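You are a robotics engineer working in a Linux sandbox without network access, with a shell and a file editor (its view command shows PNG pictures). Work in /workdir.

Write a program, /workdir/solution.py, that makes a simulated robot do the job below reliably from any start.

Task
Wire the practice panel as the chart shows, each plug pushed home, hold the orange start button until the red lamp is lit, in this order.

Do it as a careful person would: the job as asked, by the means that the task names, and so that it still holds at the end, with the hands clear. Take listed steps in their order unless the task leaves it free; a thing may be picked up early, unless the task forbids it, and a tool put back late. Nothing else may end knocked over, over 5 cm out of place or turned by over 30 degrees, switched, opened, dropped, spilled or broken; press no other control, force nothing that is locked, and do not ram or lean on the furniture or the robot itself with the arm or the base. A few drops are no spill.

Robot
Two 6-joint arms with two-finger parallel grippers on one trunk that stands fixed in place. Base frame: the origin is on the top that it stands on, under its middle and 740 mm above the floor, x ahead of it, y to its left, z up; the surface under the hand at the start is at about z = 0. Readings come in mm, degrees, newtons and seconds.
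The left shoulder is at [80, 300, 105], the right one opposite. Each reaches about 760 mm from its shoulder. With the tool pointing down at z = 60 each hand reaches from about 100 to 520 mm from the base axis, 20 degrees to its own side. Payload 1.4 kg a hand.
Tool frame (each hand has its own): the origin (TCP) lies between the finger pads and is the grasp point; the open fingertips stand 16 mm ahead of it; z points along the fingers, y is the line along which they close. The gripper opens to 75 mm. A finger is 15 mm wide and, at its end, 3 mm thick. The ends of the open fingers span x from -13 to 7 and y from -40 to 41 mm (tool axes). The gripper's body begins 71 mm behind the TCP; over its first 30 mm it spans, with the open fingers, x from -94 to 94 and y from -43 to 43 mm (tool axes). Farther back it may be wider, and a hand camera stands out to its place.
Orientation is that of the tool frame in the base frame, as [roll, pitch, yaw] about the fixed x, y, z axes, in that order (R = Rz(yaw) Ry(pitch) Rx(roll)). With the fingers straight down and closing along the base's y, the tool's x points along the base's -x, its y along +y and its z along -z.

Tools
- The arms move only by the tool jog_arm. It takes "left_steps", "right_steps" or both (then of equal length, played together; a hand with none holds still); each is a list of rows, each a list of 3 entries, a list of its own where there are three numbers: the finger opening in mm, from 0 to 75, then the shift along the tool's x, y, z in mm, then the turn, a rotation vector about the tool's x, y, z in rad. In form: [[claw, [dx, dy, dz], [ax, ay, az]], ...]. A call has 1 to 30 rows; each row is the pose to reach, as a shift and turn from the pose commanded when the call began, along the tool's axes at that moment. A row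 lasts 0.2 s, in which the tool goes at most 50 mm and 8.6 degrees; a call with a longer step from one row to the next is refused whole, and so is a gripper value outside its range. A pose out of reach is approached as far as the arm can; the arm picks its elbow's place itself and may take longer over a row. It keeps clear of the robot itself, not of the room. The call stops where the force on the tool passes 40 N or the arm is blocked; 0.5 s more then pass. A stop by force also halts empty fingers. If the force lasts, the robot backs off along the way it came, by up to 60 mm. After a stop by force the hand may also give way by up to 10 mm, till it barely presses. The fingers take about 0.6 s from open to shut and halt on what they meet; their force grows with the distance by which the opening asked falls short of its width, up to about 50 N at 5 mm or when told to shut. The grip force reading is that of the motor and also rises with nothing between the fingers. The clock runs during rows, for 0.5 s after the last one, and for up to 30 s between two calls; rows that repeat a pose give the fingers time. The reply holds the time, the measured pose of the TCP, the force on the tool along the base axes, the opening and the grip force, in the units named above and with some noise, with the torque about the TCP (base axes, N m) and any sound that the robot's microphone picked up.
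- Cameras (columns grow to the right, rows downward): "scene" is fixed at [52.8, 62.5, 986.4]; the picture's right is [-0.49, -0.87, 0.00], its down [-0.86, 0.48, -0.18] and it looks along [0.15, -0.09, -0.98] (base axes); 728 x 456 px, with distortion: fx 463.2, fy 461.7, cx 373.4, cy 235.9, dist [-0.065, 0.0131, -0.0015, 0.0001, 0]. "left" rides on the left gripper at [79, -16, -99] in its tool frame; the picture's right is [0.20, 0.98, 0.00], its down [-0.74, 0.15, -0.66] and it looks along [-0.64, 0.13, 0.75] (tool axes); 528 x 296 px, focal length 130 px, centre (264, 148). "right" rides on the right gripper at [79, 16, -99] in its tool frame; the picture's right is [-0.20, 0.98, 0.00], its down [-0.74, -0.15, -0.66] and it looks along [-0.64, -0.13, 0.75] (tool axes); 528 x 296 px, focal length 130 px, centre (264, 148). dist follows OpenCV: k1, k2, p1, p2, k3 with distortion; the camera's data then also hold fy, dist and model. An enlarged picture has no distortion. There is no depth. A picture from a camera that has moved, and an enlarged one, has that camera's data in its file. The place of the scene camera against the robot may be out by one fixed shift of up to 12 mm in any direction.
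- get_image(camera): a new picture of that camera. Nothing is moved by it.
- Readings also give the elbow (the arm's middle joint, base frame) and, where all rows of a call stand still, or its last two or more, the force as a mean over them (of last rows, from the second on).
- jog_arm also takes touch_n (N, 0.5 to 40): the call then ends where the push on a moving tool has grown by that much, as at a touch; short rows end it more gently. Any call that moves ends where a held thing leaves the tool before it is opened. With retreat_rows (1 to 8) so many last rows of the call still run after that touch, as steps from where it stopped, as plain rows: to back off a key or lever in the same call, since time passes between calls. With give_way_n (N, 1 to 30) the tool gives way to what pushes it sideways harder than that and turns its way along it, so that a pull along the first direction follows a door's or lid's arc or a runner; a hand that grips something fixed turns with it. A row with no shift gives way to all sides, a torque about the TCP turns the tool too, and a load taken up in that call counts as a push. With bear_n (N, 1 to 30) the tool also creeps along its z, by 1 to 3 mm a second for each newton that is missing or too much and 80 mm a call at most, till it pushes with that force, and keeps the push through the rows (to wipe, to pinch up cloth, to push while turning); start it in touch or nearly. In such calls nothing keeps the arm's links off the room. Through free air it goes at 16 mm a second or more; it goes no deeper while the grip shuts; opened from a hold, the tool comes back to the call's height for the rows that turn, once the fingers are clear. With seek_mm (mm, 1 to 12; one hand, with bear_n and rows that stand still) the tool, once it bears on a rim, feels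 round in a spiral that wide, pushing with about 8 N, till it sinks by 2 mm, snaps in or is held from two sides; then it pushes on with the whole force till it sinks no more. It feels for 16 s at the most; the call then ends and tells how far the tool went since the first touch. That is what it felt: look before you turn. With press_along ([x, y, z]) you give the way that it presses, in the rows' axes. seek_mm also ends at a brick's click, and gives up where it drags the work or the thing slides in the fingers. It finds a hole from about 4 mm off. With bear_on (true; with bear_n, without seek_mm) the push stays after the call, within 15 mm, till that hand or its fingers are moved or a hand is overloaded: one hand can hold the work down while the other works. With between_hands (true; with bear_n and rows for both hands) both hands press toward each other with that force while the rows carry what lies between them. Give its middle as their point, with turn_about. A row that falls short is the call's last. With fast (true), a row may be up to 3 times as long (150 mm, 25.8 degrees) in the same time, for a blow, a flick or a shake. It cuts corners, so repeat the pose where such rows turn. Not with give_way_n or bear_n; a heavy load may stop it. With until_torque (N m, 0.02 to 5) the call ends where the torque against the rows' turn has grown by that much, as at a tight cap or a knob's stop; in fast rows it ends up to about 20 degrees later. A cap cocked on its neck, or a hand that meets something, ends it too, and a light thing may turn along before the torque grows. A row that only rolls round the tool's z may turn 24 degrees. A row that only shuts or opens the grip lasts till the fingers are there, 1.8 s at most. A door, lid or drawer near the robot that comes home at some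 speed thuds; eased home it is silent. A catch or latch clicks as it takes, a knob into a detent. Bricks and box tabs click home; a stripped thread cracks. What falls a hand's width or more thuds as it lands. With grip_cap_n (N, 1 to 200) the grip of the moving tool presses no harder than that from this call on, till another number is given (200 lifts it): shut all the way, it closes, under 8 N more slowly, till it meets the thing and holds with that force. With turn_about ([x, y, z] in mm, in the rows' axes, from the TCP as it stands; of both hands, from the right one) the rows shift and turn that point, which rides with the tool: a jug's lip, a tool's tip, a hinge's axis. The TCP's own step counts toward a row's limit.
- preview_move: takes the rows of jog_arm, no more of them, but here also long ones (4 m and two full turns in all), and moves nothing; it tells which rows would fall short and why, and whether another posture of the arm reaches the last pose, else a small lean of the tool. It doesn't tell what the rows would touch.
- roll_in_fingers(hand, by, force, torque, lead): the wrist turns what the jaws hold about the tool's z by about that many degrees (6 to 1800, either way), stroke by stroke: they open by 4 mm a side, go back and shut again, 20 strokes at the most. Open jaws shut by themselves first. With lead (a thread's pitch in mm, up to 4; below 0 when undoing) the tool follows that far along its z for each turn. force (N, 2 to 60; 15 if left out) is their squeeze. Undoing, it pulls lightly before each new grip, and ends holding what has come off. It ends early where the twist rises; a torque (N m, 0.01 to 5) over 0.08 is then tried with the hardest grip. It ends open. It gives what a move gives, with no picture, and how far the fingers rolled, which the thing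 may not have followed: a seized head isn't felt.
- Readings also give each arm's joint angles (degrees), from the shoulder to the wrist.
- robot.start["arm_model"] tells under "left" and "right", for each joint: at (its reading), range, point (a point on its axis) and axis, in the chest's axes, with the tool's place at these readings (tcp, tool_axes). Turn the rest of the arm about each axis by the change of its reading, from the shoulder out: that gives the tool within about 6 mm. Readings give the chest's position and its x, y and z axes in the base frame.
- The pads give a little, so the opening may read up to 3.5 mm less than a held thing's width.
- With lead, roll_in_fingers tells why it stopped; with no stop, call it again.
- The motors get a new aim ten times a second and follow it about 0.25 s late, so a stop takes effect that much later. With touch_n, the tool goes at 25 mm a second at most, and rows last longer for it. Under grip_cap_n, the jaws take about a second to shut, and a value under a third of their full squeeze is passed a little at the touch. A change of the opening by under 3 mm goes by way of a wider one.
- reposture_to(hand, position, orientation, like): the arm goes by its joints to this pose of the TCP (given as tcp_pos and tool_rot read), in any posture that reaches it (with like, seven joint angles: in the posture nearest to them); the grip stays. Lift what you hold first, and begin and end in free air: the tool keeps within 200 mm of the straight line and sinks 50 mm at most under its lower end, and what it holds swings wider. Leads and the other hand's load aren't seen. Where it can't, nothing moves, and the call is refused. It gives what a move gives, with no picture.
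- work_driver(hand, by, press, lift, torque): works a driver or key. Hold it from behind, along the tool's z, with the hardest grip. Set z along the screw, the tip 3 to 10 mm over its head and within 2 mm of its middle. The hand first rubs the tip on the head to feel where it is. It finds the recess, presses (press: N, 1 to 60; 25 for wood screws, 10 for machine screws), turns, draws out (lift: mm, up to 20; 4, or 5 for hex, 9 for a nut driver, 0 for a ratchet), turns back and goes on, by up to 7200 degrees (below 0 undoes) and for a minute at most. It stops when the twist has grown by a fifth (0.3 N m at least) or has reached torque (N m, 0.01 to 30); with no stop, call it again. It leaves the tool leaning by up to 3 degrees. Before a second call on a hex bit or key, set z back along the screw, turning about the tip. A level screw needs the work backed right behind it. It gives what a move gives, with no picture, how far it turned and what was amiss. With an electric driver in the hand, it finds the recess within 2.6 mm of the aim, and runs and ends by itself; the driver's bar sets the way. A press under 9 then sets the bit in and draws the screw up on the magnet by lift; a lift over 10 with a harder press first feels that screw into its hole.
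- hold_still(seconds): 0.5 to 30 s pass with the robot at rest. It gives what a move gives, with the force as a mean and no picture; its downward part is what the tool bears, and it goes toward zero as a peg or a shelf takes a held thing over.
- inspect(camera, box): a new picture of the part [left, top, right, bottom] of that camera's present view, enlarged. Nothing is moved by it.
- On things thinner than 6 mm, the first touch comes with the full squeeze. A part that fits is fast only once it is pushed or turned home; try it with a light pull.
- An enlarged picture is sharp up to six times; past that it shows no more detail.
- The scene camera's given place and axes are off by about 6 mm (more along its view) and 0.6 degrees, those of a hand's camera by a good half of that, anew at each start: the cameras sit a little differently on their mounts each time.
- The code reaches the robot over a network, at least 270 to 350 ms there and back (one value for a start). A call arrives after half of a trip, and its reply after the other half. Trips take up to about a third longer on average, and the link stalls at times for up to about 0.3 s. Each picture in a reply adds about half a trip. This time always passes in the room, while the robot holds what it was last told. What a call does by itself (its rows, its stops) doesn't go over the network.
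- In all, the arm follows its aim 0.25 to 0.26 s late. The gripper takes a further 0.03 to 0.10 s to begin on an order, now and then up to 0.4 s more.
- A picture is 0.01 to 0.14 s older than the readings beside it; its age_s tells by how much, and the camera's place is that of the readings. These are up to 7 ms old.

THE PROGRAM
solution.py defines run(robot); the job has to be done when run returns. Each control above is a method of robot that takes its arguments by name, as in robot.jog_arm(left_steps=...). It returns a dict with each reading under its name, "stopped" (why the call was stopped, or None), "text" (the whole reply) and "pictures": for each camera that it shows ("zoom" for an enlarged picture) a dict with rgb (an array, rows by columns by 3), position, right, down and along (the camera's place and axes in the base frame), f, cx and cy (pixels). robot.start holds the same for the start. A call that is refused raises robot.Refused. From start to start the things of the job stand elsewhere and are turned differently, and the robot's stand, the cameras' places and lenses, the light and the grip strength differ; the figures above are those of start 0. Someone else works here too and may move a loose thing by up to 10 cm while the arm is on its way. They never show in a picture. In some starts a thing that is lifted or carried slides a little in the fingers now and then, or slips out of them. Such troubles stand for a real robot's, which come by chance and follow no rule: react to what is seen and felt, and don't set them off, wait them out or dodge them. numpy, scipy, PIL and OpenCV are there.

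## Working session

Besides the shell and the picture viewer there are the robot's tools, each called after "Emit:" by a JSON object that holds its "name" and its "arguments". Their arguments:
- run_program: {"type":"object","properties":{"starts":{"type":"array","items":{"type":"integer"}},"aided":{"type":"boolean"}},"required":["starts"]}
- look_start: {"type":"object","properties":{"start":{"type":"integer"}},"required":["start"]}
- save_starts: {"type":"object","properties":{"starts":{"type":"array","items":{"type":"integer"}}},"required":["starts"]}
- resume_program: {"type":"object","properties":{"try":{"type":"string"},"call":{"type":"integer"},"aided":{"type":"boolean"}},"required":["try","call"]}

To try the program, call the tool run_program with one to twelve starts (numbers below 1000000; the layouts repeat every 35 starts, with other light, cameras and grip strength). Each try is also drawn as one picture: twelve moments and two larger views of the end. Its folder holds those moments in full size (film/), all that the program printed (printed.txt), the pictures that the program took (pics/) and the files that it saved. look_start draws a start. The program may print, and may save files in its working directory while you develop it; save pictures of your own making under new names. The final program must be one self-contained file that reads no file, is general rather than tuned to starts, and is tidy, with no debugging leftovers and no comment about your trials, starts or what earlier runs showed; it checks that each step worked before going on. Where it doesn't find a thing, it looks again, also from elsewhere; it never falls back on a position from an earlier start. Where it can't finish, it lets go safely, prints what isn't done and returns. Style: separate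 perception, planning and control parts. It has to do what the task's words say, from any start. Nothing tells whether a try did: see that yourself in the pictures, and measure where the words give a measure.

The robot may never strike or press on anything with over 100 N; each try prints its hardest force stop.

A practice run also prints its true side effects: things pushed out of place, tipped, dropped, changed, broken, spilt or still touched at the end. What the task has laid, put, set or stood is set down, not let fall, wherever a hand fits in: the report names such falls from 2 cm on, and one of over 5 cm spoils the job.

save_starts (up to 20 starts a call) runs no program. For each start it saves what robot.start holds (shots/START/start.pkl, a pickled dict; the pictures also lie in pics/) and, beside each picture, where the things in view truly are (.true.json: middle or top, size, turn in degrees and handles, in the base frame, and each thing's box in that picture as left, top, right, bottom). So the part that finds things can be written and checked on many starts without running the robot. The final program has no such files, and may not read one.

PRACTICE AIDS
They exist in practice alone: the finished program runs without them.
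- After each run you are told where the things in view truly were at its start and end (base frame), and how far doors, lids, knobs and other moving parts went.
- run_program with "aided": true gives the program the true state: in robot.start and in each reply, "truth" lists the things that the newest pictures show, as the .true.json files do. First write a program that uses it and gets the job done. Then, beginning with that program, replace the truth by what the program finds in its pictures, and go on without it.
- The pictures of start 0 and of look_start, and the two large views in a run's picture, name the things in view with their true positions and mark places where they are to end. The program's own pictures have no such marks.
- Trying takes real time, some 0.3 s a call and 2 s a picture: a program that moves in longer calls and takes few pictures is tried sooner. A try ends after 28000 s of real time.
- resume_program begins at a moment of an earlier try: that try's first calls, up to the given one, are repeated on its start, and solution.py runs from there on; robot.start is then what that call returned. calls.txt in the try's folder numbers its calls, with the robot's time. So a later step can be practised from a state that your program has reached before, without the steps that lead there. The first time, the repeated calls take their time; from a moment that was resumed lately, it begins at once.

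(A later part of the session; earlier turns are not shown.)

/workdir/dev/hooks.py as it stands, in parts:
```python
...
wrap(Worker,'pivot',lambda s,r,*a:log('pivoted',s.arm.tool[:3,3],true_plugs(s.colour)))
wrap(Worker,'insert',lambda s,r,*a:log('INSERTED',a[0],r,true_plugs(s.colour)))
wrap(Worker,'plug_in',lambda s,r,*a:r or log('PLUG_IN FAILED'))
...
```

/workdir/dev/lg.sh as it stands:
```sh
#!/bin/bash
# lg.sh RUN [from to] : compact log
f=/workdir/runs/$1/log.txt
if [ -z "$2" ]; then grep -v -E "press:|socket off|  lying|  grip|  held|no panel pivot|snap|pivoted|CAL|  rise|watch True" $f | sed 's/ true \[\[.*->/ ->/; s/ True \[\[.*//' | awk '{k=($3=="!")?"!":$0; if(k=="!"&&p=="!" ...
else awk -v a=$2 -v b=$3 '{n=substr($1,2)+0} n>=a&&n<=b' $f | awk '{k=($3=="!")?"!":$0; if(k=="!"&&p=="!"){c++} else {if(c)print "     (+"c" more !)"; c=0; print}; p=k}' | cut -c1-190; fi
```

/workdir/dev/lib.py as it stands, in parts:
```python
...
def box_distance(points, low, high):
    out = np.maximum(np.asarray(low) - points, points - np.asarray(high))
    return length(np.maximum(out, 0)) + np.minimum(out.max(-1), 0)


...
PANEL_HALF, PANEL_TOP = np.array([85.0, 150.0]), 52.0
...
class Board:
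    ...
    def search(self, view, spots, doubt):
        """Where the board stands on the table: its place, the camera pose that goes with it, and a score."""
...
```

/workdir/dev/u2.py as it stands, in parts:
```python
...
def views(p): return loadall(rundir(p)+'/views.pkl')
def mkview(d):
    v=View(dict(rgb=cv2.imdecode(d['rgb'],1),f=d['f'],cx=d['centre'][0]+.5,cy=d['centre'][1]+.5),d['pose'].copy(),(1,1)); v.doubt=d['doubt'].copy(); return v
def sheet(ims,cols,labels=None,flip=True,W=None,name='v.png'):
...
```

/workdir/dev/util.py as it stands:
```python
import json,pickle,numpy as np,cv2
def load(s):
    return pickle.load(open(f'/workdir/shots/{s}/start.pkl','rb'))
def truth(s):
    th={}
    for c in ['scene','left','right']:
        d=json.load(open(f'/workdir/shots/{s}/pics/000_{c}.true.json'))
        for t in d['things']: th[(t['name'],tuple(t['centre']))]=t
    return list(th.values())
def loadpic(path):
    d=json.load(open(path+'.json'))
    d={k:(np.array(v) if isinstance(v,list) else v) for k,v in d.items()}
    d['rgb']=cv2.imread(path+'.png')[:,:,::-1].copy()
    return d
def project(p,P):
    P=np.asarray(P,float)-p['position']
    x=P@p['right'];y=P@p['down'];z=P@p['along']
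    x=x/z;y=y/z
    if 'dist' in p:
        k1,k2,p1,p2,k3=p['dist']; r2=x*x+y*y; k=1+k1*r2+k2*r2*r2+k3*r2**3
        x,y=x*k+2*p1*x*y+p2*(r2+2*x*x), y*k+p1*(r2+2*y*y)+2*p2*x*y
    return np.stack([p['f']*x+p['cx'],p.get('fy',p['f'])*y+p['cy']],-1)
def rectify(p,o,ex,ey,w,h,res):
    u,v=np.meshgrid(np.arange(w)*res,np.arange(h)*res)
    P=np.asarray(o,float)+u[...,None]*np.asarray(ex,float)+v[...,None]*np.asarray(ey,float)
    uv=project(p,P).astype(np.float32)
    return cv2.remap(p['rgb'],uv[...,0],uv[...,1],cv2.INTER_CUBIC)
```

View /workdir/dev/v.png

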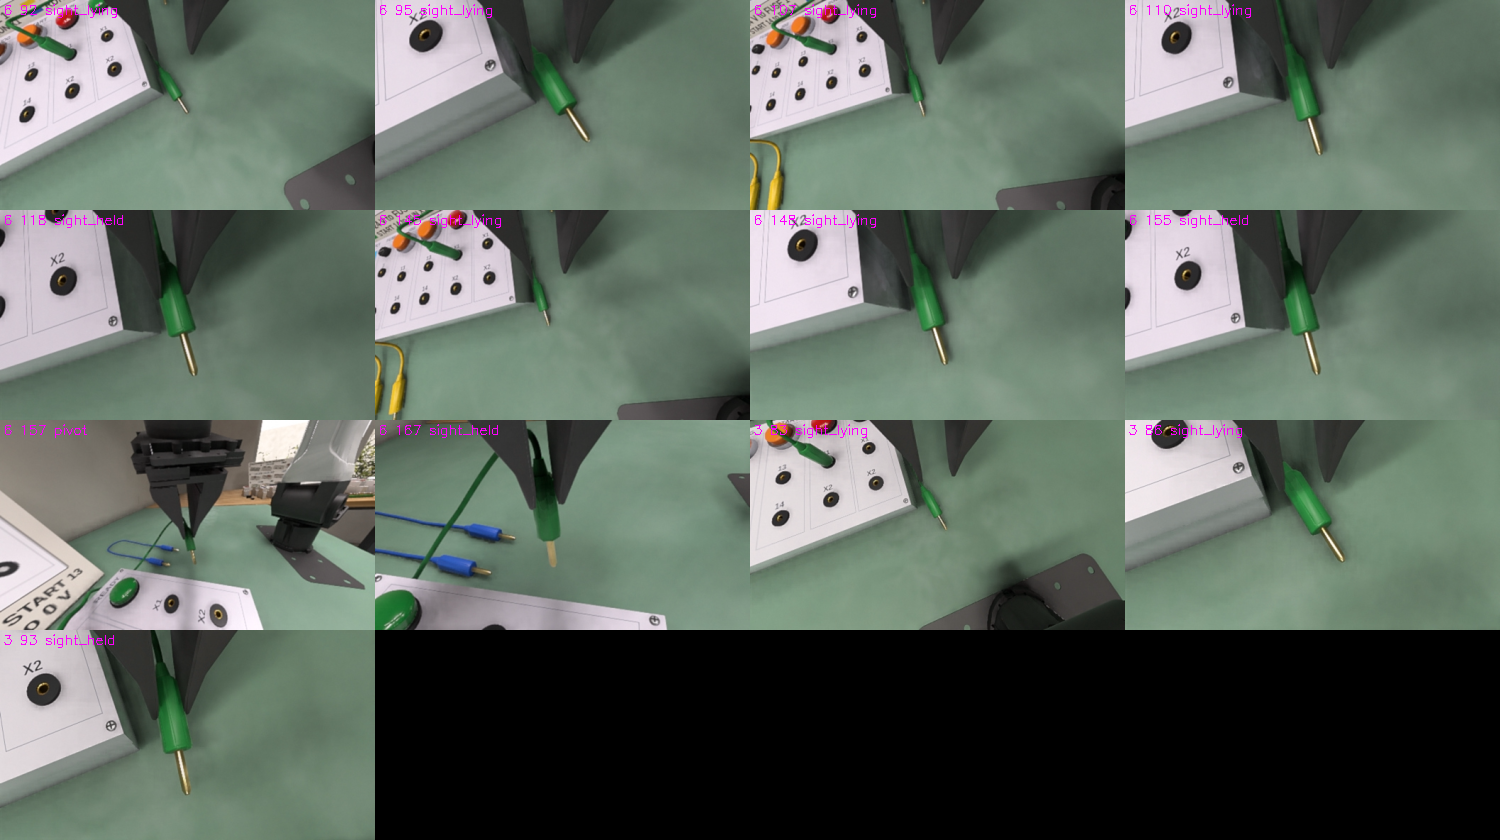

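```bash
cd /workdir/dev; cat > t23.py <<'EOF'
from u2 import *
import re
for f in sorted(glob.glob('/workdir/runs/%s_start*/log.txt'%sys.argv[1])):
    cur=None
    for l in open(f):
        if ' STEP ' in l and '-> (' in l:
            T=eval(re.search(r'true (\[\[.*?\]\]|\[\])',l).group(1)); at=eval(re.search(r"', (\[-?\d+, -?\d+\])",l).group(1))
            T=[t for t in T if t[2]<20]
            cur=None
            if len(T)==2:
                far=max(T,key=lambda t:np.hypot(t[0]-at[0],t[1]-at[1])); cur=dict(c=l.split()[3],at=at,far=far[:2],piv=[])
        elif cur and 'pivoted' in l:
            p=np.array(re.search(r'pivoted \[(.*?)\]',l).group(1).split(),float); T=eval(l[l.index('[['):]) if '[[' in l else []
            T=[t for t in T if t[2]<30]; cur['piv'].append((p[:2].round().astype(int).tolist(),T[0][:2] if T else None))
        elif cur and 'INSERTED' in l:
            T=[t for t in eval(l[l.index('[['):]) if t[2]<30 or t[4]<60]
            e=T[0] if T else None
            d=lambda p:float(box_distance(np.array(p[:2],float),-PANEL_HALF,PANEL_HALF))
            if e: print(f[19:26],cur['c'][:3],'far',cur['far'],'d%.0f'%d(cur['far']),'piv',cur['piv'],'span %.0f'%np.hypot(*np.subtract(cur['piv'][0][0],cur['far'])),'end',e[:2],'d%.0f'%d(e),'***'*(d(e)<35))
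            cur=None
EOF
python t23.py 026 | sed 's/start//'; python t23.py 024 | grep '\*'
```

```text
tart1/l gre far [-159, -105] d74 piv [([-70, -154], [-160, -104])] span 102 end [-155, -101] d70 
tart1/l blu far [-110, -204] d60 piv [([-90, -125], [-127, -200])] span 81 end [-136, -206] d76 
tart1/l yel far [-144, 119] d59 piv [([-5, 155], [-135, 132])] span 144 end [-143, 137] d58 
tart1/l red far [-124, 340] d194 piv [([-77, 160], [-120, 342])] span 186 end [-79, 302] d152 
tart10/ gre far [-146, -187] d71 piv [([-91, -80], [-157, -174])] span 120 end [-156, -176] d76 
tart10/ blu far [-14, -375] d225 piv [([55, -158], [-16, -378])] span 228 end [-4, -286] d136 
tart10/ yel far [-149, 153] d64 piv [([-4, 158], [-118, 165]), ([-92, 31], [-112, 182])] span 145 end [-113, 194] d52 
tart10/ red far [57, 362] d212 piv [([93, 131], [74, 343])] span 234 end [73, 334] d184 
tart12/ gre far [26, -253] d103 piv [([94, -126], [26, -254])] span 144 end [26, -254] d104 
tart12/ blu far [-154, -212] d93 piv [([-90, -104], [-163, -210])] span 126 end [-165, -209] d99 
tart12/ yel far [62, 238] d88 piv [([92, 126], [62, 242])] span 116 end [57, 237] d87 
tart12/ red far [8, 367] d217 piv [([94, 125], [62, 319])] span 257 end [65, 311] d161 
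tart13/ gre far [-3, -255] d105 piv [([95, -126], [0, -259])] span 162 end [6, -240] d90 
tart13/ blu far [96, -173] d25 piv [([92, -130], [93, -176])] span 43 end [91, -172] d23 ***
tart13/ yel far [-60, 240] d90 piv [([1, 159], [-60, 239])] span 101 end [-72, 210] d60 
tart13/ red far [68, 324] d174 piv [([74, 158], [68, 332])] span 166 end [68, 332] d182 
tart22/ gre far [-126, -164] d43 piv [([-59, -155], [-126, -158])] span 68 end [-121, -150] d36 
tart22/ blu far [-4, -333] d183 piv [([23, -157], [-18, -344])] span 178 end [-21, -305] d155 
tart22/ yel far [22, 233] d83 piv [([91, 124], [24, 238])] span 129 end [17, 228] d78 
tart22/ red far [-173, 269] d148 piv [([-94, 133], [-173, 258])] span 157 end [-125, 247] d105 
tart23/ gre far [13, -192] d42 piv [([92, -128], [11, -181])] span 102 end [10, -181] d31 ***
tart23/ blu far [-171, -280] d156 piv [([-73, -157], [-178, -281])] span 157 end [-175, -272] d152 
tart23/ yel far [-69, 257] d107 piv [([-54, 158], [-69, 257])] span 100 end [-69, 257] d107 
tart23/ red far [-185, 235] d131 piv [([-76, 157], [-187, 237])] span 134 end [-115, 215] d72 
tart3/l gre far [-101, -189] d42 piv [([-4, -158], [-95, -178])] span 102 end [-93, -169] d21 ***
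tart3/l blu far [74, -334] d184 piv [([68, -158], [61, -356])] span 176 end [49, -255] d105 
tart3/l yel far [-184, 222] d122 piv [([-92, 130], [-186, 218])] span 130 end [-149, 195] d78 
tart3/l red far [-108, 357] d208 piv [([-86, 120], [-120, 228])] span 238 end [-113, 228] d83 
tart4/l gre far [50, -256] d106 piv [([93, -125], [58, -251])] span 138 end [52, -234] d84 
tart4/l blu far [-118, -254] d109 piv [([-50, -162], [-122, -257])] span 114 end [-124, -239] d97 
tart4/l yel far [-57, 186] d36 piv [([91, 126], [-30, 170])] span 160 end [-28, 166] d16 ***
tart4/l red far [-147, 170] d65 piv [([9, 160], [-120, 165])] span 156 end [-116, 157] d32 ***
tart5/l gre far [-41, -193] d43 piv [([10, -159], [-39, -183])] span 61 end [-41, -172] d22 ***
tart5/l blu far [15, -336] d186 piv [([94, -127], [51, -310])] span 223 end [40, -237] d87 
tart6/l gre far [-125, -160] d41 piv [([10, -156], [-89, -171])] span 135 end [-88, -162] d12 ***
tart6/l blu far [58, -252] d102 piv [([78, -154], [34, -254])] span 100 end [14, -244] d94 
tart6/l yel far [-170, 120] d85 piv [([-70, 155], [-169, 133])] span 106 end [-165, 129] d80 
tart6/l red far [-67, 356] d206 piv [([-3, 158], [-65, 360])] span 208 end [-53, 344] d194 
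tart7/l gre far [-131, -158] d47 piv [([5, -160], [-108, -167])] span 136 end [-97, -169] d22 ***
tart7/l blu far [-86, -378] d228 piv [([-35, -160], [-87, -381])] span 224 end [-63, -305] d155 
tart7/l yel far [-128, 215] d78 piv [([-94, 109], [-139, 203])] span 111 end [-136, 206] d76 
tart7/l red far [-58, 361] d211 piv [([94, 126], [27, 322])] span 280 end [29, 313] d163 
tart9/l gre far [-36, -242] d92 piv [([92, -127], [22, -203])] span 172 end [22, -203] d53 
tart9/l blu far [-54, -206] d56 piv [([94, -125], [81, -159])] span 169 end [91, -166] d17 ***
tart9/l yel far [-74, 261] d111 piv [([-45, 157], [-86, 267])] span 108 end [-86, 280] d130 
tart9/l red far [50, 240] d90 piv [([90, 127], [48, 240])] span 120 end [47, 239] d89 
tart15/ yel far [-71, 189] d39 piv [([92, 126], [-37, 167])] span 175 end [-33, 157] d7 ***
tart23/ gre far [13, -192] d42 piv [([92, -124], [11, -182])] span 104 end [10, -181] d31 ***
tart34/ yel far [-136, 168] d54 piv [([-6, 158], [-117, 162])] span 130 end [-115, 154] d30 ***
```

```bash
cd /workdir/dev; ./lg.sh 026_start3 527 585 | cut -c1-150; ./lg.sh 026_start7 375 414 | cut -c1-150;  ./lg.sh 026_start13 560 618 | grep -v press | cut -c1-150; ./lg.sh 026_start6 293 312 | cut -c1-150;
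```

```text
[538 1089s]   ! ['heard: click']
[538 1089s]   press: lead [1.7 1.3 8.8] at [ 45.1 -26.7  77.7] F [-0.2  0.5  5.8] T [0.0, 0.11, 0.0]
[540 1092s] LAMP [0.99, 0.88, 0.14] [0.92, 0.52, 0.13] False
[541 1095s]   press: lead [1.8 1.2 9.8] at [ 45.5 -26.8  78.7] F [0.6 0.5 7.7] T [-0.08, 0.08, -0.01]
[543 1098s] LAMP [1.0, 0.88, 0.15] [0.92, 0.52, 0.13] False
[544 1101s]   press: lead [ 4.9  3.7 16.7] at [ 45.5 -26.8  78.3] F [ 1.3  0.9 11.5] T [-0.14, 0.11, 0.0]
[546 1104s] LAMP [0.99, 0.88, 0.15] [0.92, 0.52, 0.13] False
[547 1106s]   press: lead [ 4.7  3.9 16.9] at [ 45.2 -26.5  78.6] F [ 0.5  0.4 12.8] T [-0.12, 0.1, 0.03]
[549 1109s] LAMP [0.99, 0.88, 0.15] [0.92, 0.52, 0.13] False
[550 1111s]   press: lead [ 8.8  6.6 24.9] at [ 45.3 -27.1  77.7] F [-1.5 -0.4 15.4] T [-0.04, 0.08, 0.0]
[552 1114s] LAMP [0.98, 0.86, 0.16] [0.92, 0.52, 0.13] False
[553 1117s]   press: lead [ 8.7  7.3 25.8] at [ 45.1 -26.4  78.6] F [ 0.  -0.7 16. ] T [-0.06, 0.12, -0.03]
[555 1120s] LAMP [1.0, 0.88, 0.16] [0.92, 0.52, 0.13] False
[559 1132s]   (raise) the red lamp did not light
[562 1138s]   rise -2.2
[563 1138s]   rise -3.2
[564 1138s]   rise -1.2
[565 1138s]   rise -1.4
[566 1138s]   rise 0.5
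[567 1138s]   rise -1.3
[568 1138s]   rise -1.7
[569 1138s]   rise 0.2
[569 1138s] LOOKED OVER left unseen set()
[570 1150s] LOOKED OVER right unseen set()
[579 1170s]   ! ['heard: click']
[579 1170s]   press: lead [ 2.4  4.  10. ] at [ 49.6 -27.5  78.3] F [1.2 1.9 6.7] T [-0.07, 0.04, 0.0]
[581 1173s] LAMP [1.28, 1.26, 1.17] [0.83, 0.11, 0.1] True
[583 1178s]   (raise) the right arm cannot reach its goal
[377 803s]   held ang 27.4 back 23.4 sunk 1.7 y0.1 b0.50 p0.70 v1 gap 11.1
[377 803s] pivoted [ 95.1  75.  124.9] [[104, 74, 98, 97, 81], [12, 122, 63, 140, 90]]
[380 813s]   watch True eye [  36.8 -288.7  181. ] side 0.84 holder az -152
[382 813s]   socket off [-0.5 -2.6 30.7] lean 8.5 ang 35.8 back 24.5 sunk 7.1 y0.2 b0.48 p0.40 v2 | err [-0.1  0.1  0.9] truelean 9
[386 819s]   socket off [-0.4  0.7  4.7] lean 2.5 ang 38.4 back 24.5 sunk 8.8 y0.3 b0.37 p0.64 v2 | err [0.7 0.1 0.2] truelean 1
[387 823s]   ! ['left hand out of reach, approached as far as the arm can: row 6 (row 6: the arm would meet']
[387 823s]   press: lead [0.7 0.4 1.8] at [ -2.6  71.5 104.8] F [ 0.4 -0.3  1.4] T [0.04, 0.03, -0.01]
[389 823s]   socket off [-1.8  0.4  0.5] lean 0.6 ang 35.5 back 24.4 sunk 6.5 y0.2 b0.58 p0.41 v2 | err [0.1 0.2 1. ] truelean 1
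[392 826s]   socket off [-0.1  1.1 27.9] lean 0.5 ang 36.8 back 24.7 sunk 7.8 y0.3 b0.45 p0.52 v2 | err [-0.   0.3  0.4] truelean 1
[397 833s]   socket off [0.4 0.2 5. ] lean 0.6 ang 37.7 back 24.7 sunk 8.4 y0.3 b0.33 p0.62 v2 | err [0.7 0.3 0.5] truelean 1
[398 836s]   ! ['left hand out of reach, approached as far as the arm can: row 5 (row 5: the arm would meet']
[398 836s]   press: lead [ 0.7 -0.1  1.5] at [ -2.2  71.2 107.6] F [ 0.1 -1.2  0.3] T [0.01, 0.01, 0.0]
[400 836s]   socket off [-0.3  0.5  3.1] lean 1.3 ang 38.3 back 24.5 sunk 8.6 y0.2 b0.40 p0.59 v2 | err [1.3 0.5 0.6] truelean 1
[403 840s]   socket off [ 0.6 -0.8 30.8] lean 0.1 ang 37.2 back 24.4 sunk 8.0 y0.2 b0.53 p0.48 v2 | err [0.6 0.2 0.3] truelean 1
[408 846s]   socket off [ 0.3 -0.1  5.3] lean 0.8 ang 38.1 back 24.7 sunk 8.5 y0.2 b0.40 p0.52 v2 | err [ 0.6  0.1 -0.2] truelean 1
[409 849s]   ! ['left hand out of reach, approached as far as the arm can: row 4 (row 4: the arm would meet']
[409 849s]   press: lead [ 0.4 -0.8  2.8] at [ -2.2  70.4 110.2] F [-0.3 -0.2  0.2] T [0.03, -0.02, -0.03]
[411 849s]   socket off [-0.3 -0.7  5.4] lean 1.1 ang 38.3 back 24.5 sunk 8.4 y0.2 b0.38 p0.67 v2 | err [ 1.1  0.6 -0.1] truelean 1
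[412 853s] PLUG_IN FAILED
[569 1155s]   held ang -14.2 back 18.8 sunk -3.7 y0.0 b0.69 p0.00 v1 gap 10.8
[569 1155s] pivoted [ -92.8 -129.5  133.1] [[-100, -132, 104, 90, 89], [-52, -75, 63, 115, 90]]
[580 1179s]   held ang 32.4 back 34.5 sunk 2.3 y-0.1 b0.76 p0.89 v1 gap 11.0
[580 1179s] pivoted [-101.2   27.6  120.8] [[-102, 26, 91, 85, 85], [-52, -75, 63, 116, 90]]
[583 1191s]   watch True eye [  72.4 -229.1  131.2] side 0.83 holder az -173
[585 1191s]   socket off [-7.5 -0.2 37. ] lean 6.0 ang 26.5 back 28.8 sunk -8.0 y-0.9 b0.74 p0.74 v2 | err [-0.3 -0.3  0.4] truelean 6
[590 1198s]   socket off [ 0.1 -0.6  4.5] lean 0.1 ang 26.8 back 28.7 sunk -7.9 y-0.8 b0.82 p0.63 v2 | err [ 0.2  0.4 -0. ] truelean 0
[591 1200s]   ! ['left hand out of reach, approached as far as the arm can: row 2 (row 2: the arm would meet']
[593 1200s]   socket off [ 0.5 -0.7  4.7] lean 0.4 ang 26.3 back 28.5 sunk -8.1 y-0.9 b0.77 p0.79 v2 | err [0.3 0.4 0.2] truelean 0
[596 1204s]   socket off [ 2.3 -0.2 31. ] lean 0.5 ang 26.5 back 28.8 sunk -8.0 y-0.8 b0.80 p0.84 v2 | err [ 0.2 -0.4  0.5] truelean 0
[601 1210s]   socket off [-0.3  0.2  5.2] lean 0.2 ang 26.4 back 28.6 sunk -8.0 y-0.9 b0.77 p0.76 v2 | err [-0.2  0.1  0.7] truelean 0
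[602 1213s]   ! ['left hand out of reach, approached as far as the arm can: row 6 (row 6: the arm would meet']
[604 1213s]   socket off [-1.4  0.4  1.3] lean 0.6 ang 26.9 back 28.8 sunk -7.8 y-0.9 b0.75 p0.42 v2 | err [-0.1  0.4  0.8] truelean 0
[607 1216s]   socket off [ 1.5 -0.1 31.1] lean 1.0 ang 26.5 back 28.8 sunk -7.9 y-0.8 b0.71 p0.95 v2 | err [0.1 0.1 0.6] truelean 1
[612 1223s]   socket off [0.5 0.2 5.8] lean 0.2 ang 26.6 back 28.6 sunk -7.9 y-0.8 b0.80 p0.74 v2 | err [-0.4  0.3  0.3] truelean 0
[613 1226s]   ! ['left hand out of reach, approached as far as the arm can: row 4 (row 4: the arm would meet']
[615 1226s]   socket off [ 0.3 -0.3  5.6] lean 0.4 ang 26.7 back 28.8 sunk -7.9 y-0.9 b0.80 p0.76 v2 | err [ 0.4 -0.3  0.1] truelean 0
[616 1229s] PLUG_IN FAILED
[295 633s] STEP yellow [[-165, 129, 6, -151, 0]] true [[-165, 129, 6, -151, 0], [-48, 76, 63, -119, 90]] -> ('left', 'left', 'START 13', [-165, 129], 
[297 641s]   lying [-166, 130, 7, -151, 0] others 1 true [[-165, 129, 6, -151, 0], [-48, 76, 63, -119, 90]]
[300 645s]   lying [-168, 134, 7, -151, 1] others 0 true [[-167, 133, 6, -151, 0], [-48, 76, 63, -119, 90]]
[303 650s]   press: lead [ 1.3 -0.7  2.1] at [-152.4  142.7   17.4] F [1.8 3.5 5.3] T [0.12, 0.05, -0.05]
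[304 652s]   press: lead [-1. -4.  6.] at [-152.4  143.2   17. ] F [0.8 3.5 6.8] T [0.08, 0.01, -0.07]
[305 654s]   grip ang 64.6 back 23.0 sunk -0.0 at [-153.6  144.4   16.7]
[307 656s]   held ang 64.6 back 29.8 sunk -1.6 y-0.0 b0.61 p0.88 v1 gap 11.6
[308 663s]   ! ['heard: pop']
[312 673s]   press: lead [12.1 -0.8  2.3] at [91.6 49.5 77.4] F [ 3.7 -1.7 -0.4] T [0.05, -0.06, -0.01]
```

```bash
cd /workdir/dev; python - <<'EOF'
from u2 import *
ims=[];lab=[]
for s,ns in ((4,(343,648,718)),(5,(324,376,469)),(12,(364,389))):
    V=views('026_start%d'%s)
    for n in ns:
        for d in [d for d in V if d['n']<=n][-2:]:
            ims.append(mkview(d).rgb); lab.append('%d %d %s'%(s,d['n'],d['kind']))
sheet(ims,4,lab)
EOF
grep -B1 "PUSH FAILED" ../runs/026_start{4,5,12}/log.txt | grep off | cut -c 13-190
```

```text
start4/log.txt-[343 684s]   socket off [ 3.2 -2.9 -9.2] lean 11.3 ang 20.1 back 17.1 sunk 1.5 y-0.0 b0.67 p0.15 v1 | err [-0.7  0.3  7.8] truelean 1
start4/log.txt-[648 1359s]   socket off [ -0.1   0.1 -15. ] lean 0.6 ang 23.8 back 26.7 sunk 4.0 y0.1 b0.60 p0.05 v2 | err [-0.3 -0.   0.5] truelean 0
start4/log.txt-[679 1406s]   socket off [ -0.5  -0.4 -14.8] lean 1.2 ang 24.7 back 26.4 sunk 4.1 y-0.0 b0.60 p0.05 v1 | err [-0.2  0.   0.7] truelean 1
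start4/log.txt-[718 1465s]   socket off [ -1.1  -0.5 -15.2] lean 1.7 ang 26.0 back 26.5 sunk 4.4 y-0.0 b0.76 p0.05 v1 | err [-0.5 -0.   0.3] truelean 1
start5/log.txt-[324 664s]   socket off [  0.1   0.7 -15.8] lean 1.5 ang 33.5 back 26.3 sunk 5.8 y0.1 b0.56 p0.14 v2 | err [-0.6  0.  -0.3] truelean 2
start5/log.txt-[353 715s]   socket off [ -0.1   1.4 -10.8] lean 0.5 ang 33.6 back 21.4 sunk 4.7 y0.0 b0.57 p0.10 v1 | err [0.1 1.5 4.7] truelean 1
start5/log.txt-[376 765s]   socket off [ -0.6  -1.2 -15.6] lean 1.1 ang 31.6 back 27.0 sunk 5.7 y0.3 b0.62 p0.00 v1 | err [-0.5 -0.7 -0.1] truelean 0
start5/log.txt-[392 791s]   socket off [  1.5   1.8 -13. ] lean 0.6 ang 33.6 back 24.1 sunk 2.1 y0.3 b0.69 p0.05 v1 | err [1.4 2.  1.5] truelean 1
start5/log.txt-[426 844s]   socket off [ -0.   -0.8 -15.2] lean 1.3 ang 35.1 back 25.7 sunk 5.8 y0.5 b0.74 p0.00 v1 | err [-0.7 -0.3  0.3] truelean 2
start5/log.txt-[450 904s]   socket off [ -0.4   0.3 -14.3] lean 0.1 ang 35.9 back 25.7 sunk 5.3 y0.1 b0.59 p0.05 v1 | err [-0.4  0.3  0.2] truelean 1
start5/log.txt-[469 942s]   socket off [ -0.5   0.9 -16.1] lean 1.4 ang 37.0 back 25.7 sunk 5.6 y0.2 b0.54 p0.24 v1 | err [-0.1  0.4 -0.7] truelean 1
start12/log.txt-[364 757s]   socket off [ 5.8 -4.7 -4.2] lean 21.0 ang 6.2 back 13.1 sunk 0.2 y0.2 b0.70 p0.14 v1 | err [-1.5  1.2 11.5] truelean 1
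start12/log.txt-[389 795s]   socket off [ 4.6 -3.7 -4.8] lean 17.0 ang 10.6 back 13.1 sunk 0.9 y0.1 b0.80 p0.10 v1 | err [-1.3  1.1 11.5] truelean 1
```

View /workdir/dev/v.png

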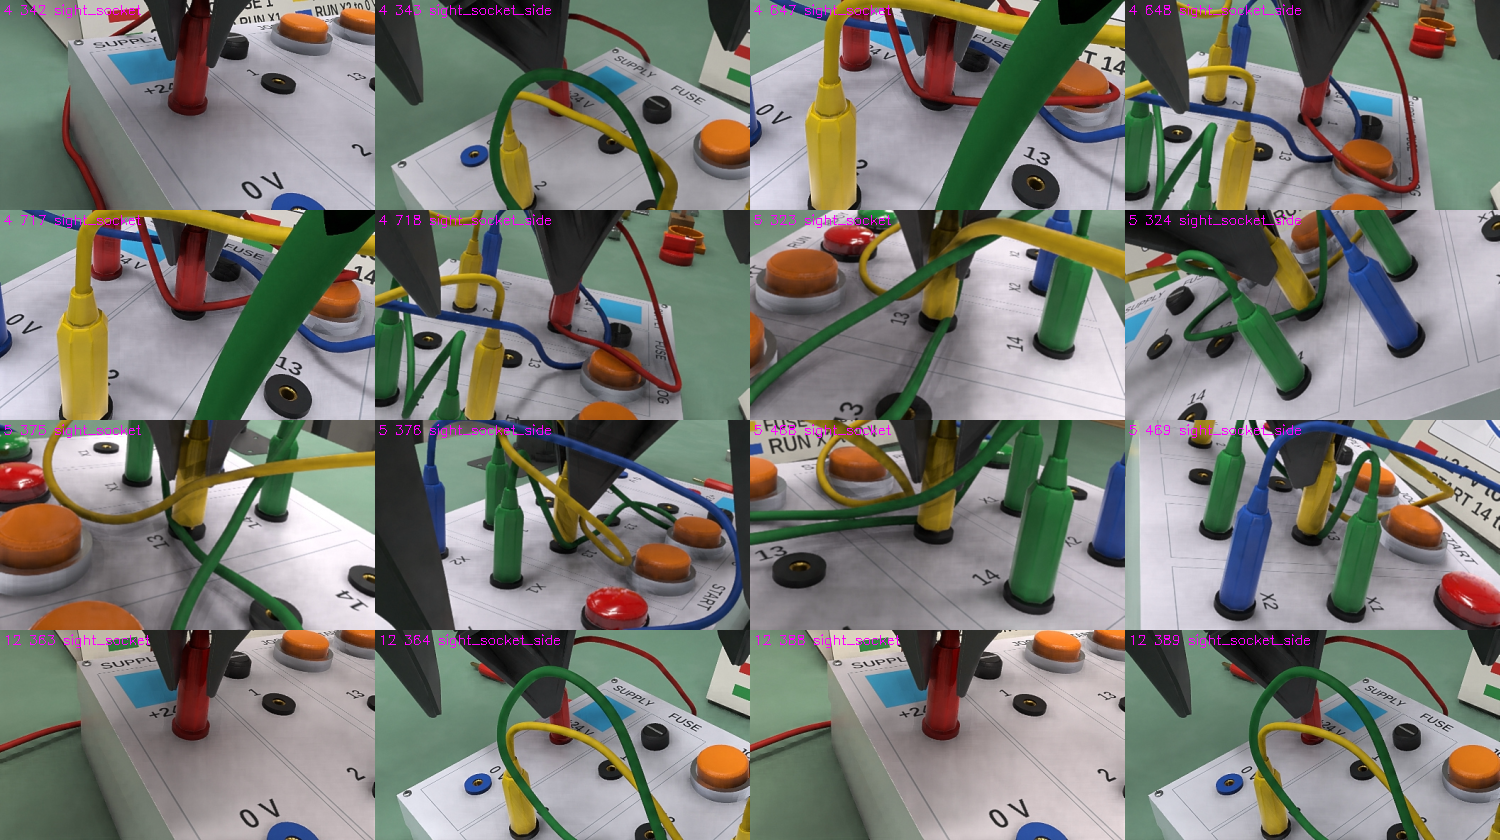

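```bash
cd /workdir && cp -r parts parts_v3 2>/dev/null; wc -l parts/*.py && cat parts/i_job.py
```

```text
   150 parts/a_geometry.py
   196 parts/b_models.py
   173 parts/c_pictures.py
   173 parts/d_panel.py
   278 parts/e_plugs.py
   291 parts/f_planning.py
   169 parts/g_control.py
   392 parts/h_skills.py
   312 parts/i_job.py
  2134 total
# ======================================================================================================
# The job
# ======================================================================================================

SIDES = ('left', 'right')
SCENE_DOUBT, HAND_DOUBT = (0.7, 12.0), (4.0, 20.0)
SEARCH_SPOTS = np.array([(x, side * y, 0.0) for side in (1, -1) for x, y in
                         [(0, 70), (-20, 210), (-150, 90), (140, 130), (-170, 260), (-40, 380), (130, 330), (-170, 410)]])
MOST_SETBACKS = 18


@dataclass
class Step:
    """A plan for one plug: a worker takes it, and plugs it in or lays it where the plugger can take it."""
    cost: float
    failures: int
    worker: Worker
    plugger: Worker
    plug: np.ndarray
    grasp: Choice
    socket: str


class Job:
    def __init__(self, robot):
        self.rig, self.workers, self.wiring, self.lamp_lit = Rig(robot), [], None, False
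        self.room = self.scene = None
        self.doubtful, self.looked_over, self.sounds_heeded = set(), False, 0
        self.last_seen, self.failed_steps, self.setbacks = {}, [], []

    # --- Getting to know the place ---

    def find_robot_pose(self):
        """The robot's pose in the panel's frame. If no camera finds the panel, the arms are drawn up."""
        for _ in range(4):
            for camera, doubt in zip(('scene', *SIDES), (SCENE_DOUBT, HAND_DOUBT, HAND_DOUBT)):
                picture = self.rig.picture(camera)
                place = find_panel(View(picture, camera_pose(picture), doubt))
                if place is not None:
                    return inv(place)
            for arm in (Arm(self.rig, name, IDENTITY) for name in SIDES):
                arm.move([arm.q + [0, -12, 0, 0, 0, 0]], 0.5)
        raise Setback('the panel was not found')

    def look_down(self, points):
        """An enlarged view from the scene camera."""
        return View(self.rig.picture('scene', self.scene, points), self.scene.pose, SCENE_DOUBT)

    def note_chart(self, view):
        place, wiring = read_chart(view)
        self.room.chart = place if self.room.chart is None else self.room.chart
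        self.wiring = self.wiring or wiring

    def study_chart(self):
        """Read the chart with the scene camera, or else with the hands' cameras from several places."""
        for attempt in range(3):
            if self.room.chart is None:
                sheet = cube(np.mean(CHART_ZONE, 0), np.ptp(CHART_ZONE, axis=0) / 2)
            else:
                sheet = apply(self.room.chart, [on_chart(x, y) for x in (-100, 100) for y in (-170, 170)])
            self.note_chart(self.look_down(sheet))
            for worker in self.workers:
                choices = worker.planner.outlooks(sheet.mean(0), [230.0, 290.0], 40, (55, 70, 85)) if self.wiring is None else []
                for choice in worker.planner.unlike(choices, 3)[attempt:attempt + 1]:
                    with suppress(Setback):
                        worker.travel(choice.tool, WIDE_OPEN)
                        self.note_chart(worker.arm.look(sheet))
                    worker.rest()
            if self.wiring:
                return
        raise Setback('the chart could not be read')

    def survey(self):
        robot_pose, picture = self.find_robot_pose(), self.rig.start['pictures']['scene']
        self.room, self.scene = Room(robot_pose[:3, 3]), View(picture, robot_pose @ camera_pose(picture), SCENE_DOUBT)
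        locate_on_panel(self.scene)
        self.note_chart(self.scene)
        left, right = (Arm(self.rig, name, robot_pose) for name in SIDES)
        self.workers = [Worker(self.room, left, right), Worker(self.room, right, left)]
        for worker, partner in zip(self.workers, self.workers[::-1]):
            worker.partner = partner
            worker.rest()
        for worker in self.workers:
            worker.calibrate()
            worker.rest()
        if self.wiring is None:
            self.study_chart()

    # --- Finding the loose plugs ---

    def loose_plugs(self, views, colour):
        plugs = []
        sightings = sum((find_lying_plugs(view, colour, unlikely_pixels(view, self.room)) for view in views), [])
        for sighting in sorted(sightings, key=lambda s: -s.worth):
            if all(length(sighting.middle - other.middle) > 10 for other in plugs):
                plugs.append(sighting)
        return [sighting.pose for sighting in plugs]

    def search_from_above(self):
        views = [self.look_down(cube(np.array([-20, y, 0]), [230, 250, 0])) for y in (200, -200)]
        found = {colour: self.loose_plugs(views, colour) for colour in self.open_leads()}
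        self.last_seen.update({colour: plugs for colour, plugs in found.items() if plugs})
        return found

    def search_spot(self, spot, colour):
        """Look at a spot with a hand's camera. On and beside the panel, where a plug may hang or lean, from several sides."""
        options = [(worker, worker.planner.outlooks(spot, [130.0, 180.0], 35)) for worker in self.workers]
        worker, choices = min(options, key=lambda option: option[1][0].cost if option[1] else np.inf)
        near_panel, choices, views = self.room.solid_distance(spot) < 100, worker.planner.unlike(choices, 3), []
        worker.partner.rest()
        for choice in choices if near_panel else choices[self.setbacks.count(colour) % max(len(choices), 1):][:1]:
            with suppress(Setback):
                worker.travel(choice.tool, WIDE_OPEN)
                views.append(worker.sight(cube(spot + 30 * UP, [110, 110, 30])))
        pairs = sorted(combinations(views, 2), key=lambda pair: abs(angle_between(pair[0].eye - spot, pair[1].eye - spot) - 55))
        for pair in pairs[:2]:
            sightings = find_plugs_in_space(pair, colour, self.room, spot)
            if sightings:
                return [sighting.pose for sighting in sightings]
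        return self.loose_plugs(views, colour)

    def search_by_hand(self, colour):
        """Look over the table with the hands' cameras, beginning near where the lead was last."""
        known = [plug[:3, 3] for plug in self.last_seen.get(colour, [])] + [top_of(socket) for socket in self.wiring[colour]]
        try:
            for spot in sorted(SEARCH_SPOTS, key=lambda spot: length(spot - known).min() + length(spot - known[0]) / 2):
                plugs = self.search_spot(spot, colour)
                if plugs:
                    self.last_seen[colour] = plugs
                    return plugs
            return []
        finally:
            self.clear_hands()

    # --- Wiring ---

    def open_sockets(self, colour):
        return [socket for socket in self.wiring[colour] if socket not in self.room.seated]

    def open_leads(self):
        """The leads that are still to be wired, from right to left: a finished lead's loop hangs over the sockets near it."""
        return sorted(filter(self.open_sockets, self.wiring), key=lambda c: np.mean([SOCKETS[s][1] for s in self.open_sockets(c)]))

    def anchor(self, colour):
        return next((top_of(socket) + BOOT_END * UP for socket in self.wiring[colour] if socket in self.room.seated), None)

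    def far_end(self, colour, plug, plugs):
        ends = [self.anchor(colour)] + [apply(other, [0, 0, -BOOT_END]) for other in plugs if other is not plug]
        return next((end for end in ends if end is not None), plug[:3, 3])

    def choose_step(self, colour, plugs, others):
        """The cheapest way to get one of the plugs into a socket. The nearer plug and the nearer socket come first."""
        steps = []
        reaches = {(plugger, socket): plugger.planner.insertions(held_plug(BEST_GRIP_ANGLE), socket, self.anchor(colour))[:1]
                   for plugger in self.workers for socket in self.open_sockets(colour)}
        for worker, plug in product(self.workers, plugs):
            failures = sum(who is worker and length(where - plug[:3, 3]) < 12 for who, where in self.failed_steps)
            grasps = worker.planner.grasps(plug, [other for other in others if length(other[:3, 3] - plug[:3, 3]) > 12])
            for (plugger, socket), insertions in reaches.items():
                if grasps and insertions:
                    far = length(np.mean(plugs, 0)[:3, 3] - top_of(socket)) / 10 + self.room.solid_distance(plug[:3, 3]) / 40
                    cost = grasps[0].cost + insertions[0].cost + far + 8 * failures + 12 * (plugger is not worker)
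                    steps.append(Step(cost, failures, worker, plugger, plug, grasps[0], socket))
        return min(steps, key=lambda step: step.cost, default=None)

    def hand_over(self, worker, taker, near, others=()):
        """Lay the held plug on the table where the taker can take it well."""
        def cost(berth):
            grasps = taker.planner.grasps(frame(berth.way, UP, np.r_[(berth.tool @ worker.held)[:2, 3], PLUG_RADIUS]))
            return berth.cost + (grasps[0].cost if grasps else 50)
        berths = worker.planner.berths(worker.held, near, others, worker.anchor)
        if not berths:
            raise Setback(f'there is no place to lay the {worker.colour} plug down')
        worker.lay_down(min(berths[:60:2], key=cost))

    def clear_hands(self, others=()):
        """Leave the hands empty and out of the way, whatever they were doing."""
        for worker in sorted(self.workers, key=lambda worker: not worker.watching):
            if worker.held is not None:
                with suppress(Setback):
                    self.hand_over(worker, worker, worker.arm.tool[:3, 3], others)
            if worker.arm.opening < RELEASE_OPENING:
                worker.let_go()
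            with suppress(Setback):
                worker.rest()

    def find_step(self, colour):
        """Find the lead's loose plugs and plan for one. Gives the step and the poses of all other loose plugs."""
        found = self.search_from_above()
        step = self.choose_step(colour, found[colour], sum(found.values(), []))
        if step is None or step.failures >= 2:
            found[colour] = self.search_by_hand(colour)
            step = self.choose_step(colour, found[colour], sum(found.values(), []))
        if step is None and found[colour]:
            raise Setback(f'no {colour} plug lies where a hand can take it')
        if step is None:
            self.doubtful.update(self.open_sockets(colour))
            raise Setback(f'no loose {colour} plug was found')
        worker = step.worker
        worker.colour, worker.anchor, worker.far_end = colour, self.anchor(colour), self.far_end(colour, step.plug, found[colour])
        return step, [other for other in sum(found.values(), []) if length(other[:3, 3] - step.plug[:3, 3]) > 12]

    def wire_one(self, colour):
        """Get one more plug of a lead into its socket, or at least to a better place."""
        step, others = self.find_step(colour)
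        self.lamp_lit = self.looked_over = False
        try:
            step.worker.pick(step.plug, step.grasp)
            if step.plugger is not step.worker:
                self.hand_over(step.worker, step.plugger, top_of(step.socket), others)
            elif not step.worker.insert(step.socket):
                self.doubtful.add(step.socket)
        except Setback:
            self.failed_steps.append((step.worker, step.plug[:3, 3]))
            if step.worker.held is None and length(step.worker.arm.tool[:2, 3] - top_of(step.socket)[:2]) < 25:
                self.doubtful.add(step.socket)
            raise
        finally:
            self.clear_hands(others)

    def check_socket(self, socket):
        """See whether the right plug is home in a socket, and push it home if it stands out."""
        colour = next(colour for colour, pair in self.wiring.items() if socket in pair)
        self.room.seated.pop(socket, None)
        reaches = [(worker, worker.planner.insertions(held_plug(BEST_GRIP_ANGLE), socket)) for worker in self.workers]
        worker = min(reaches, key=lambda reach: reach[1][0].cost if reach[1] else np.inf)[0]
        worker.colour = colour
        try:
            rise = worker.examine(socket)
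            if is_home(rise):
                self.room.seated[socket] = colour
            elif rise is not None:
                self.lamp_lit = self.looked_over = False
                if not worker.reseat(socket, rise):
                    raise Setback(f'the {colour} plug is not home in socket {socket}')
            self.doubtful.remove(socket)
        finally:
            self.clear_hands()

    def look_over(self):
        """See that no lead has drawn a plug out of its socket meanwhile."""
        unseen = set(self.room.seated)
        for worker in self.workers:
            unseen = worker.look_over(unseen)
            worker.rest()
        self.doubtful.update(unseen)
        self.looked_over = True

    def heed_sounds(self):
        """A plug that comes out of its socket pops."""
        if self.rig.heard('pop', self.sounds_heeded):
            self.doubtful.update(self.room.seated)
        self.sounds_heeded = len(self.rig.sounds)

    # --- Starting the circuit ---

    def start_circuit(self):
        presses = [(worker, press) for worker in self.workers for press in
                   worker.planner.unlike(worker.planner.presses(top_of('START'), top_of('RUN')), 2)]
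        if not presses:
            raise Setback('no hand reaches the start button')
        worker, press = sorted(presses, key=lambda option: option[1].cost)[self.setbacks.count('button') % len(presses)]
        self.looked_over = False
        try:
            self.lamp_lit = worker.hold_start(press)
        finally:
            self.clear_hands()
        if not self.lamp_lit:
            raise Setback('the red lamp did not light')

    # --- The whole ---

    def due_tasks(self):
        """What is to be done, by name. The wiring is looked over when it is whole, and again after the button."""
        tasks = {socket: partial(self.check_socket, socket) for socket in sorted(self.doubtful)}
        tasks.update({colour: partial(self.wire_one, colour) for colour in self.open_leads()
                      if not self.doubtful & set(self.open_sockets(colour))})
        if not tasks and not self.looked_over:
            return {'look': self.look_over}
        return tasks if tasks or self.lamp_lit else {'button': self.start_circuit}

    def work(self):
        """Do one task after another, putting off those that keep failing, until all is done or too much has gone wrong."""
        for _ in range(60):
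            self.heed_sounds()
            tasks = self.due_tasks()
            if not tasks or len(self.setbacks) >= MOST_SETBACKS:
                return
            name = min(tasks, key=lambda name: self.setbacks.count(name) // 3)
            try:
                tasks[name]()
            except Setback as setback:
                print(f'Setback: {setback}.')
                self.setbacks.append(name)

    def report(self):
        if self.wiring is None:
            return 'Not done: nothing is wired and the start button was not pressed.'
        missing = [f'{colour} plug in {socket}' for colour in self.wiring for socket in self.wiring[colour]
                   if socket in self.doubtful or socket not in self.room.seated]
        missing += [] if self.lamp_lit else ['start button held until the red lamp is lit']
        return f"Not done: {', '.join(missing)}." if missing else 'Done: the panel is wired and the red lamp was lit.'


def run(robot):
    job = Job(robot)
    try:
        job.survey()
        job.work()
    except Setback as setback:
        print(f'Stopped: {setback}.')
    print(job.report())
```

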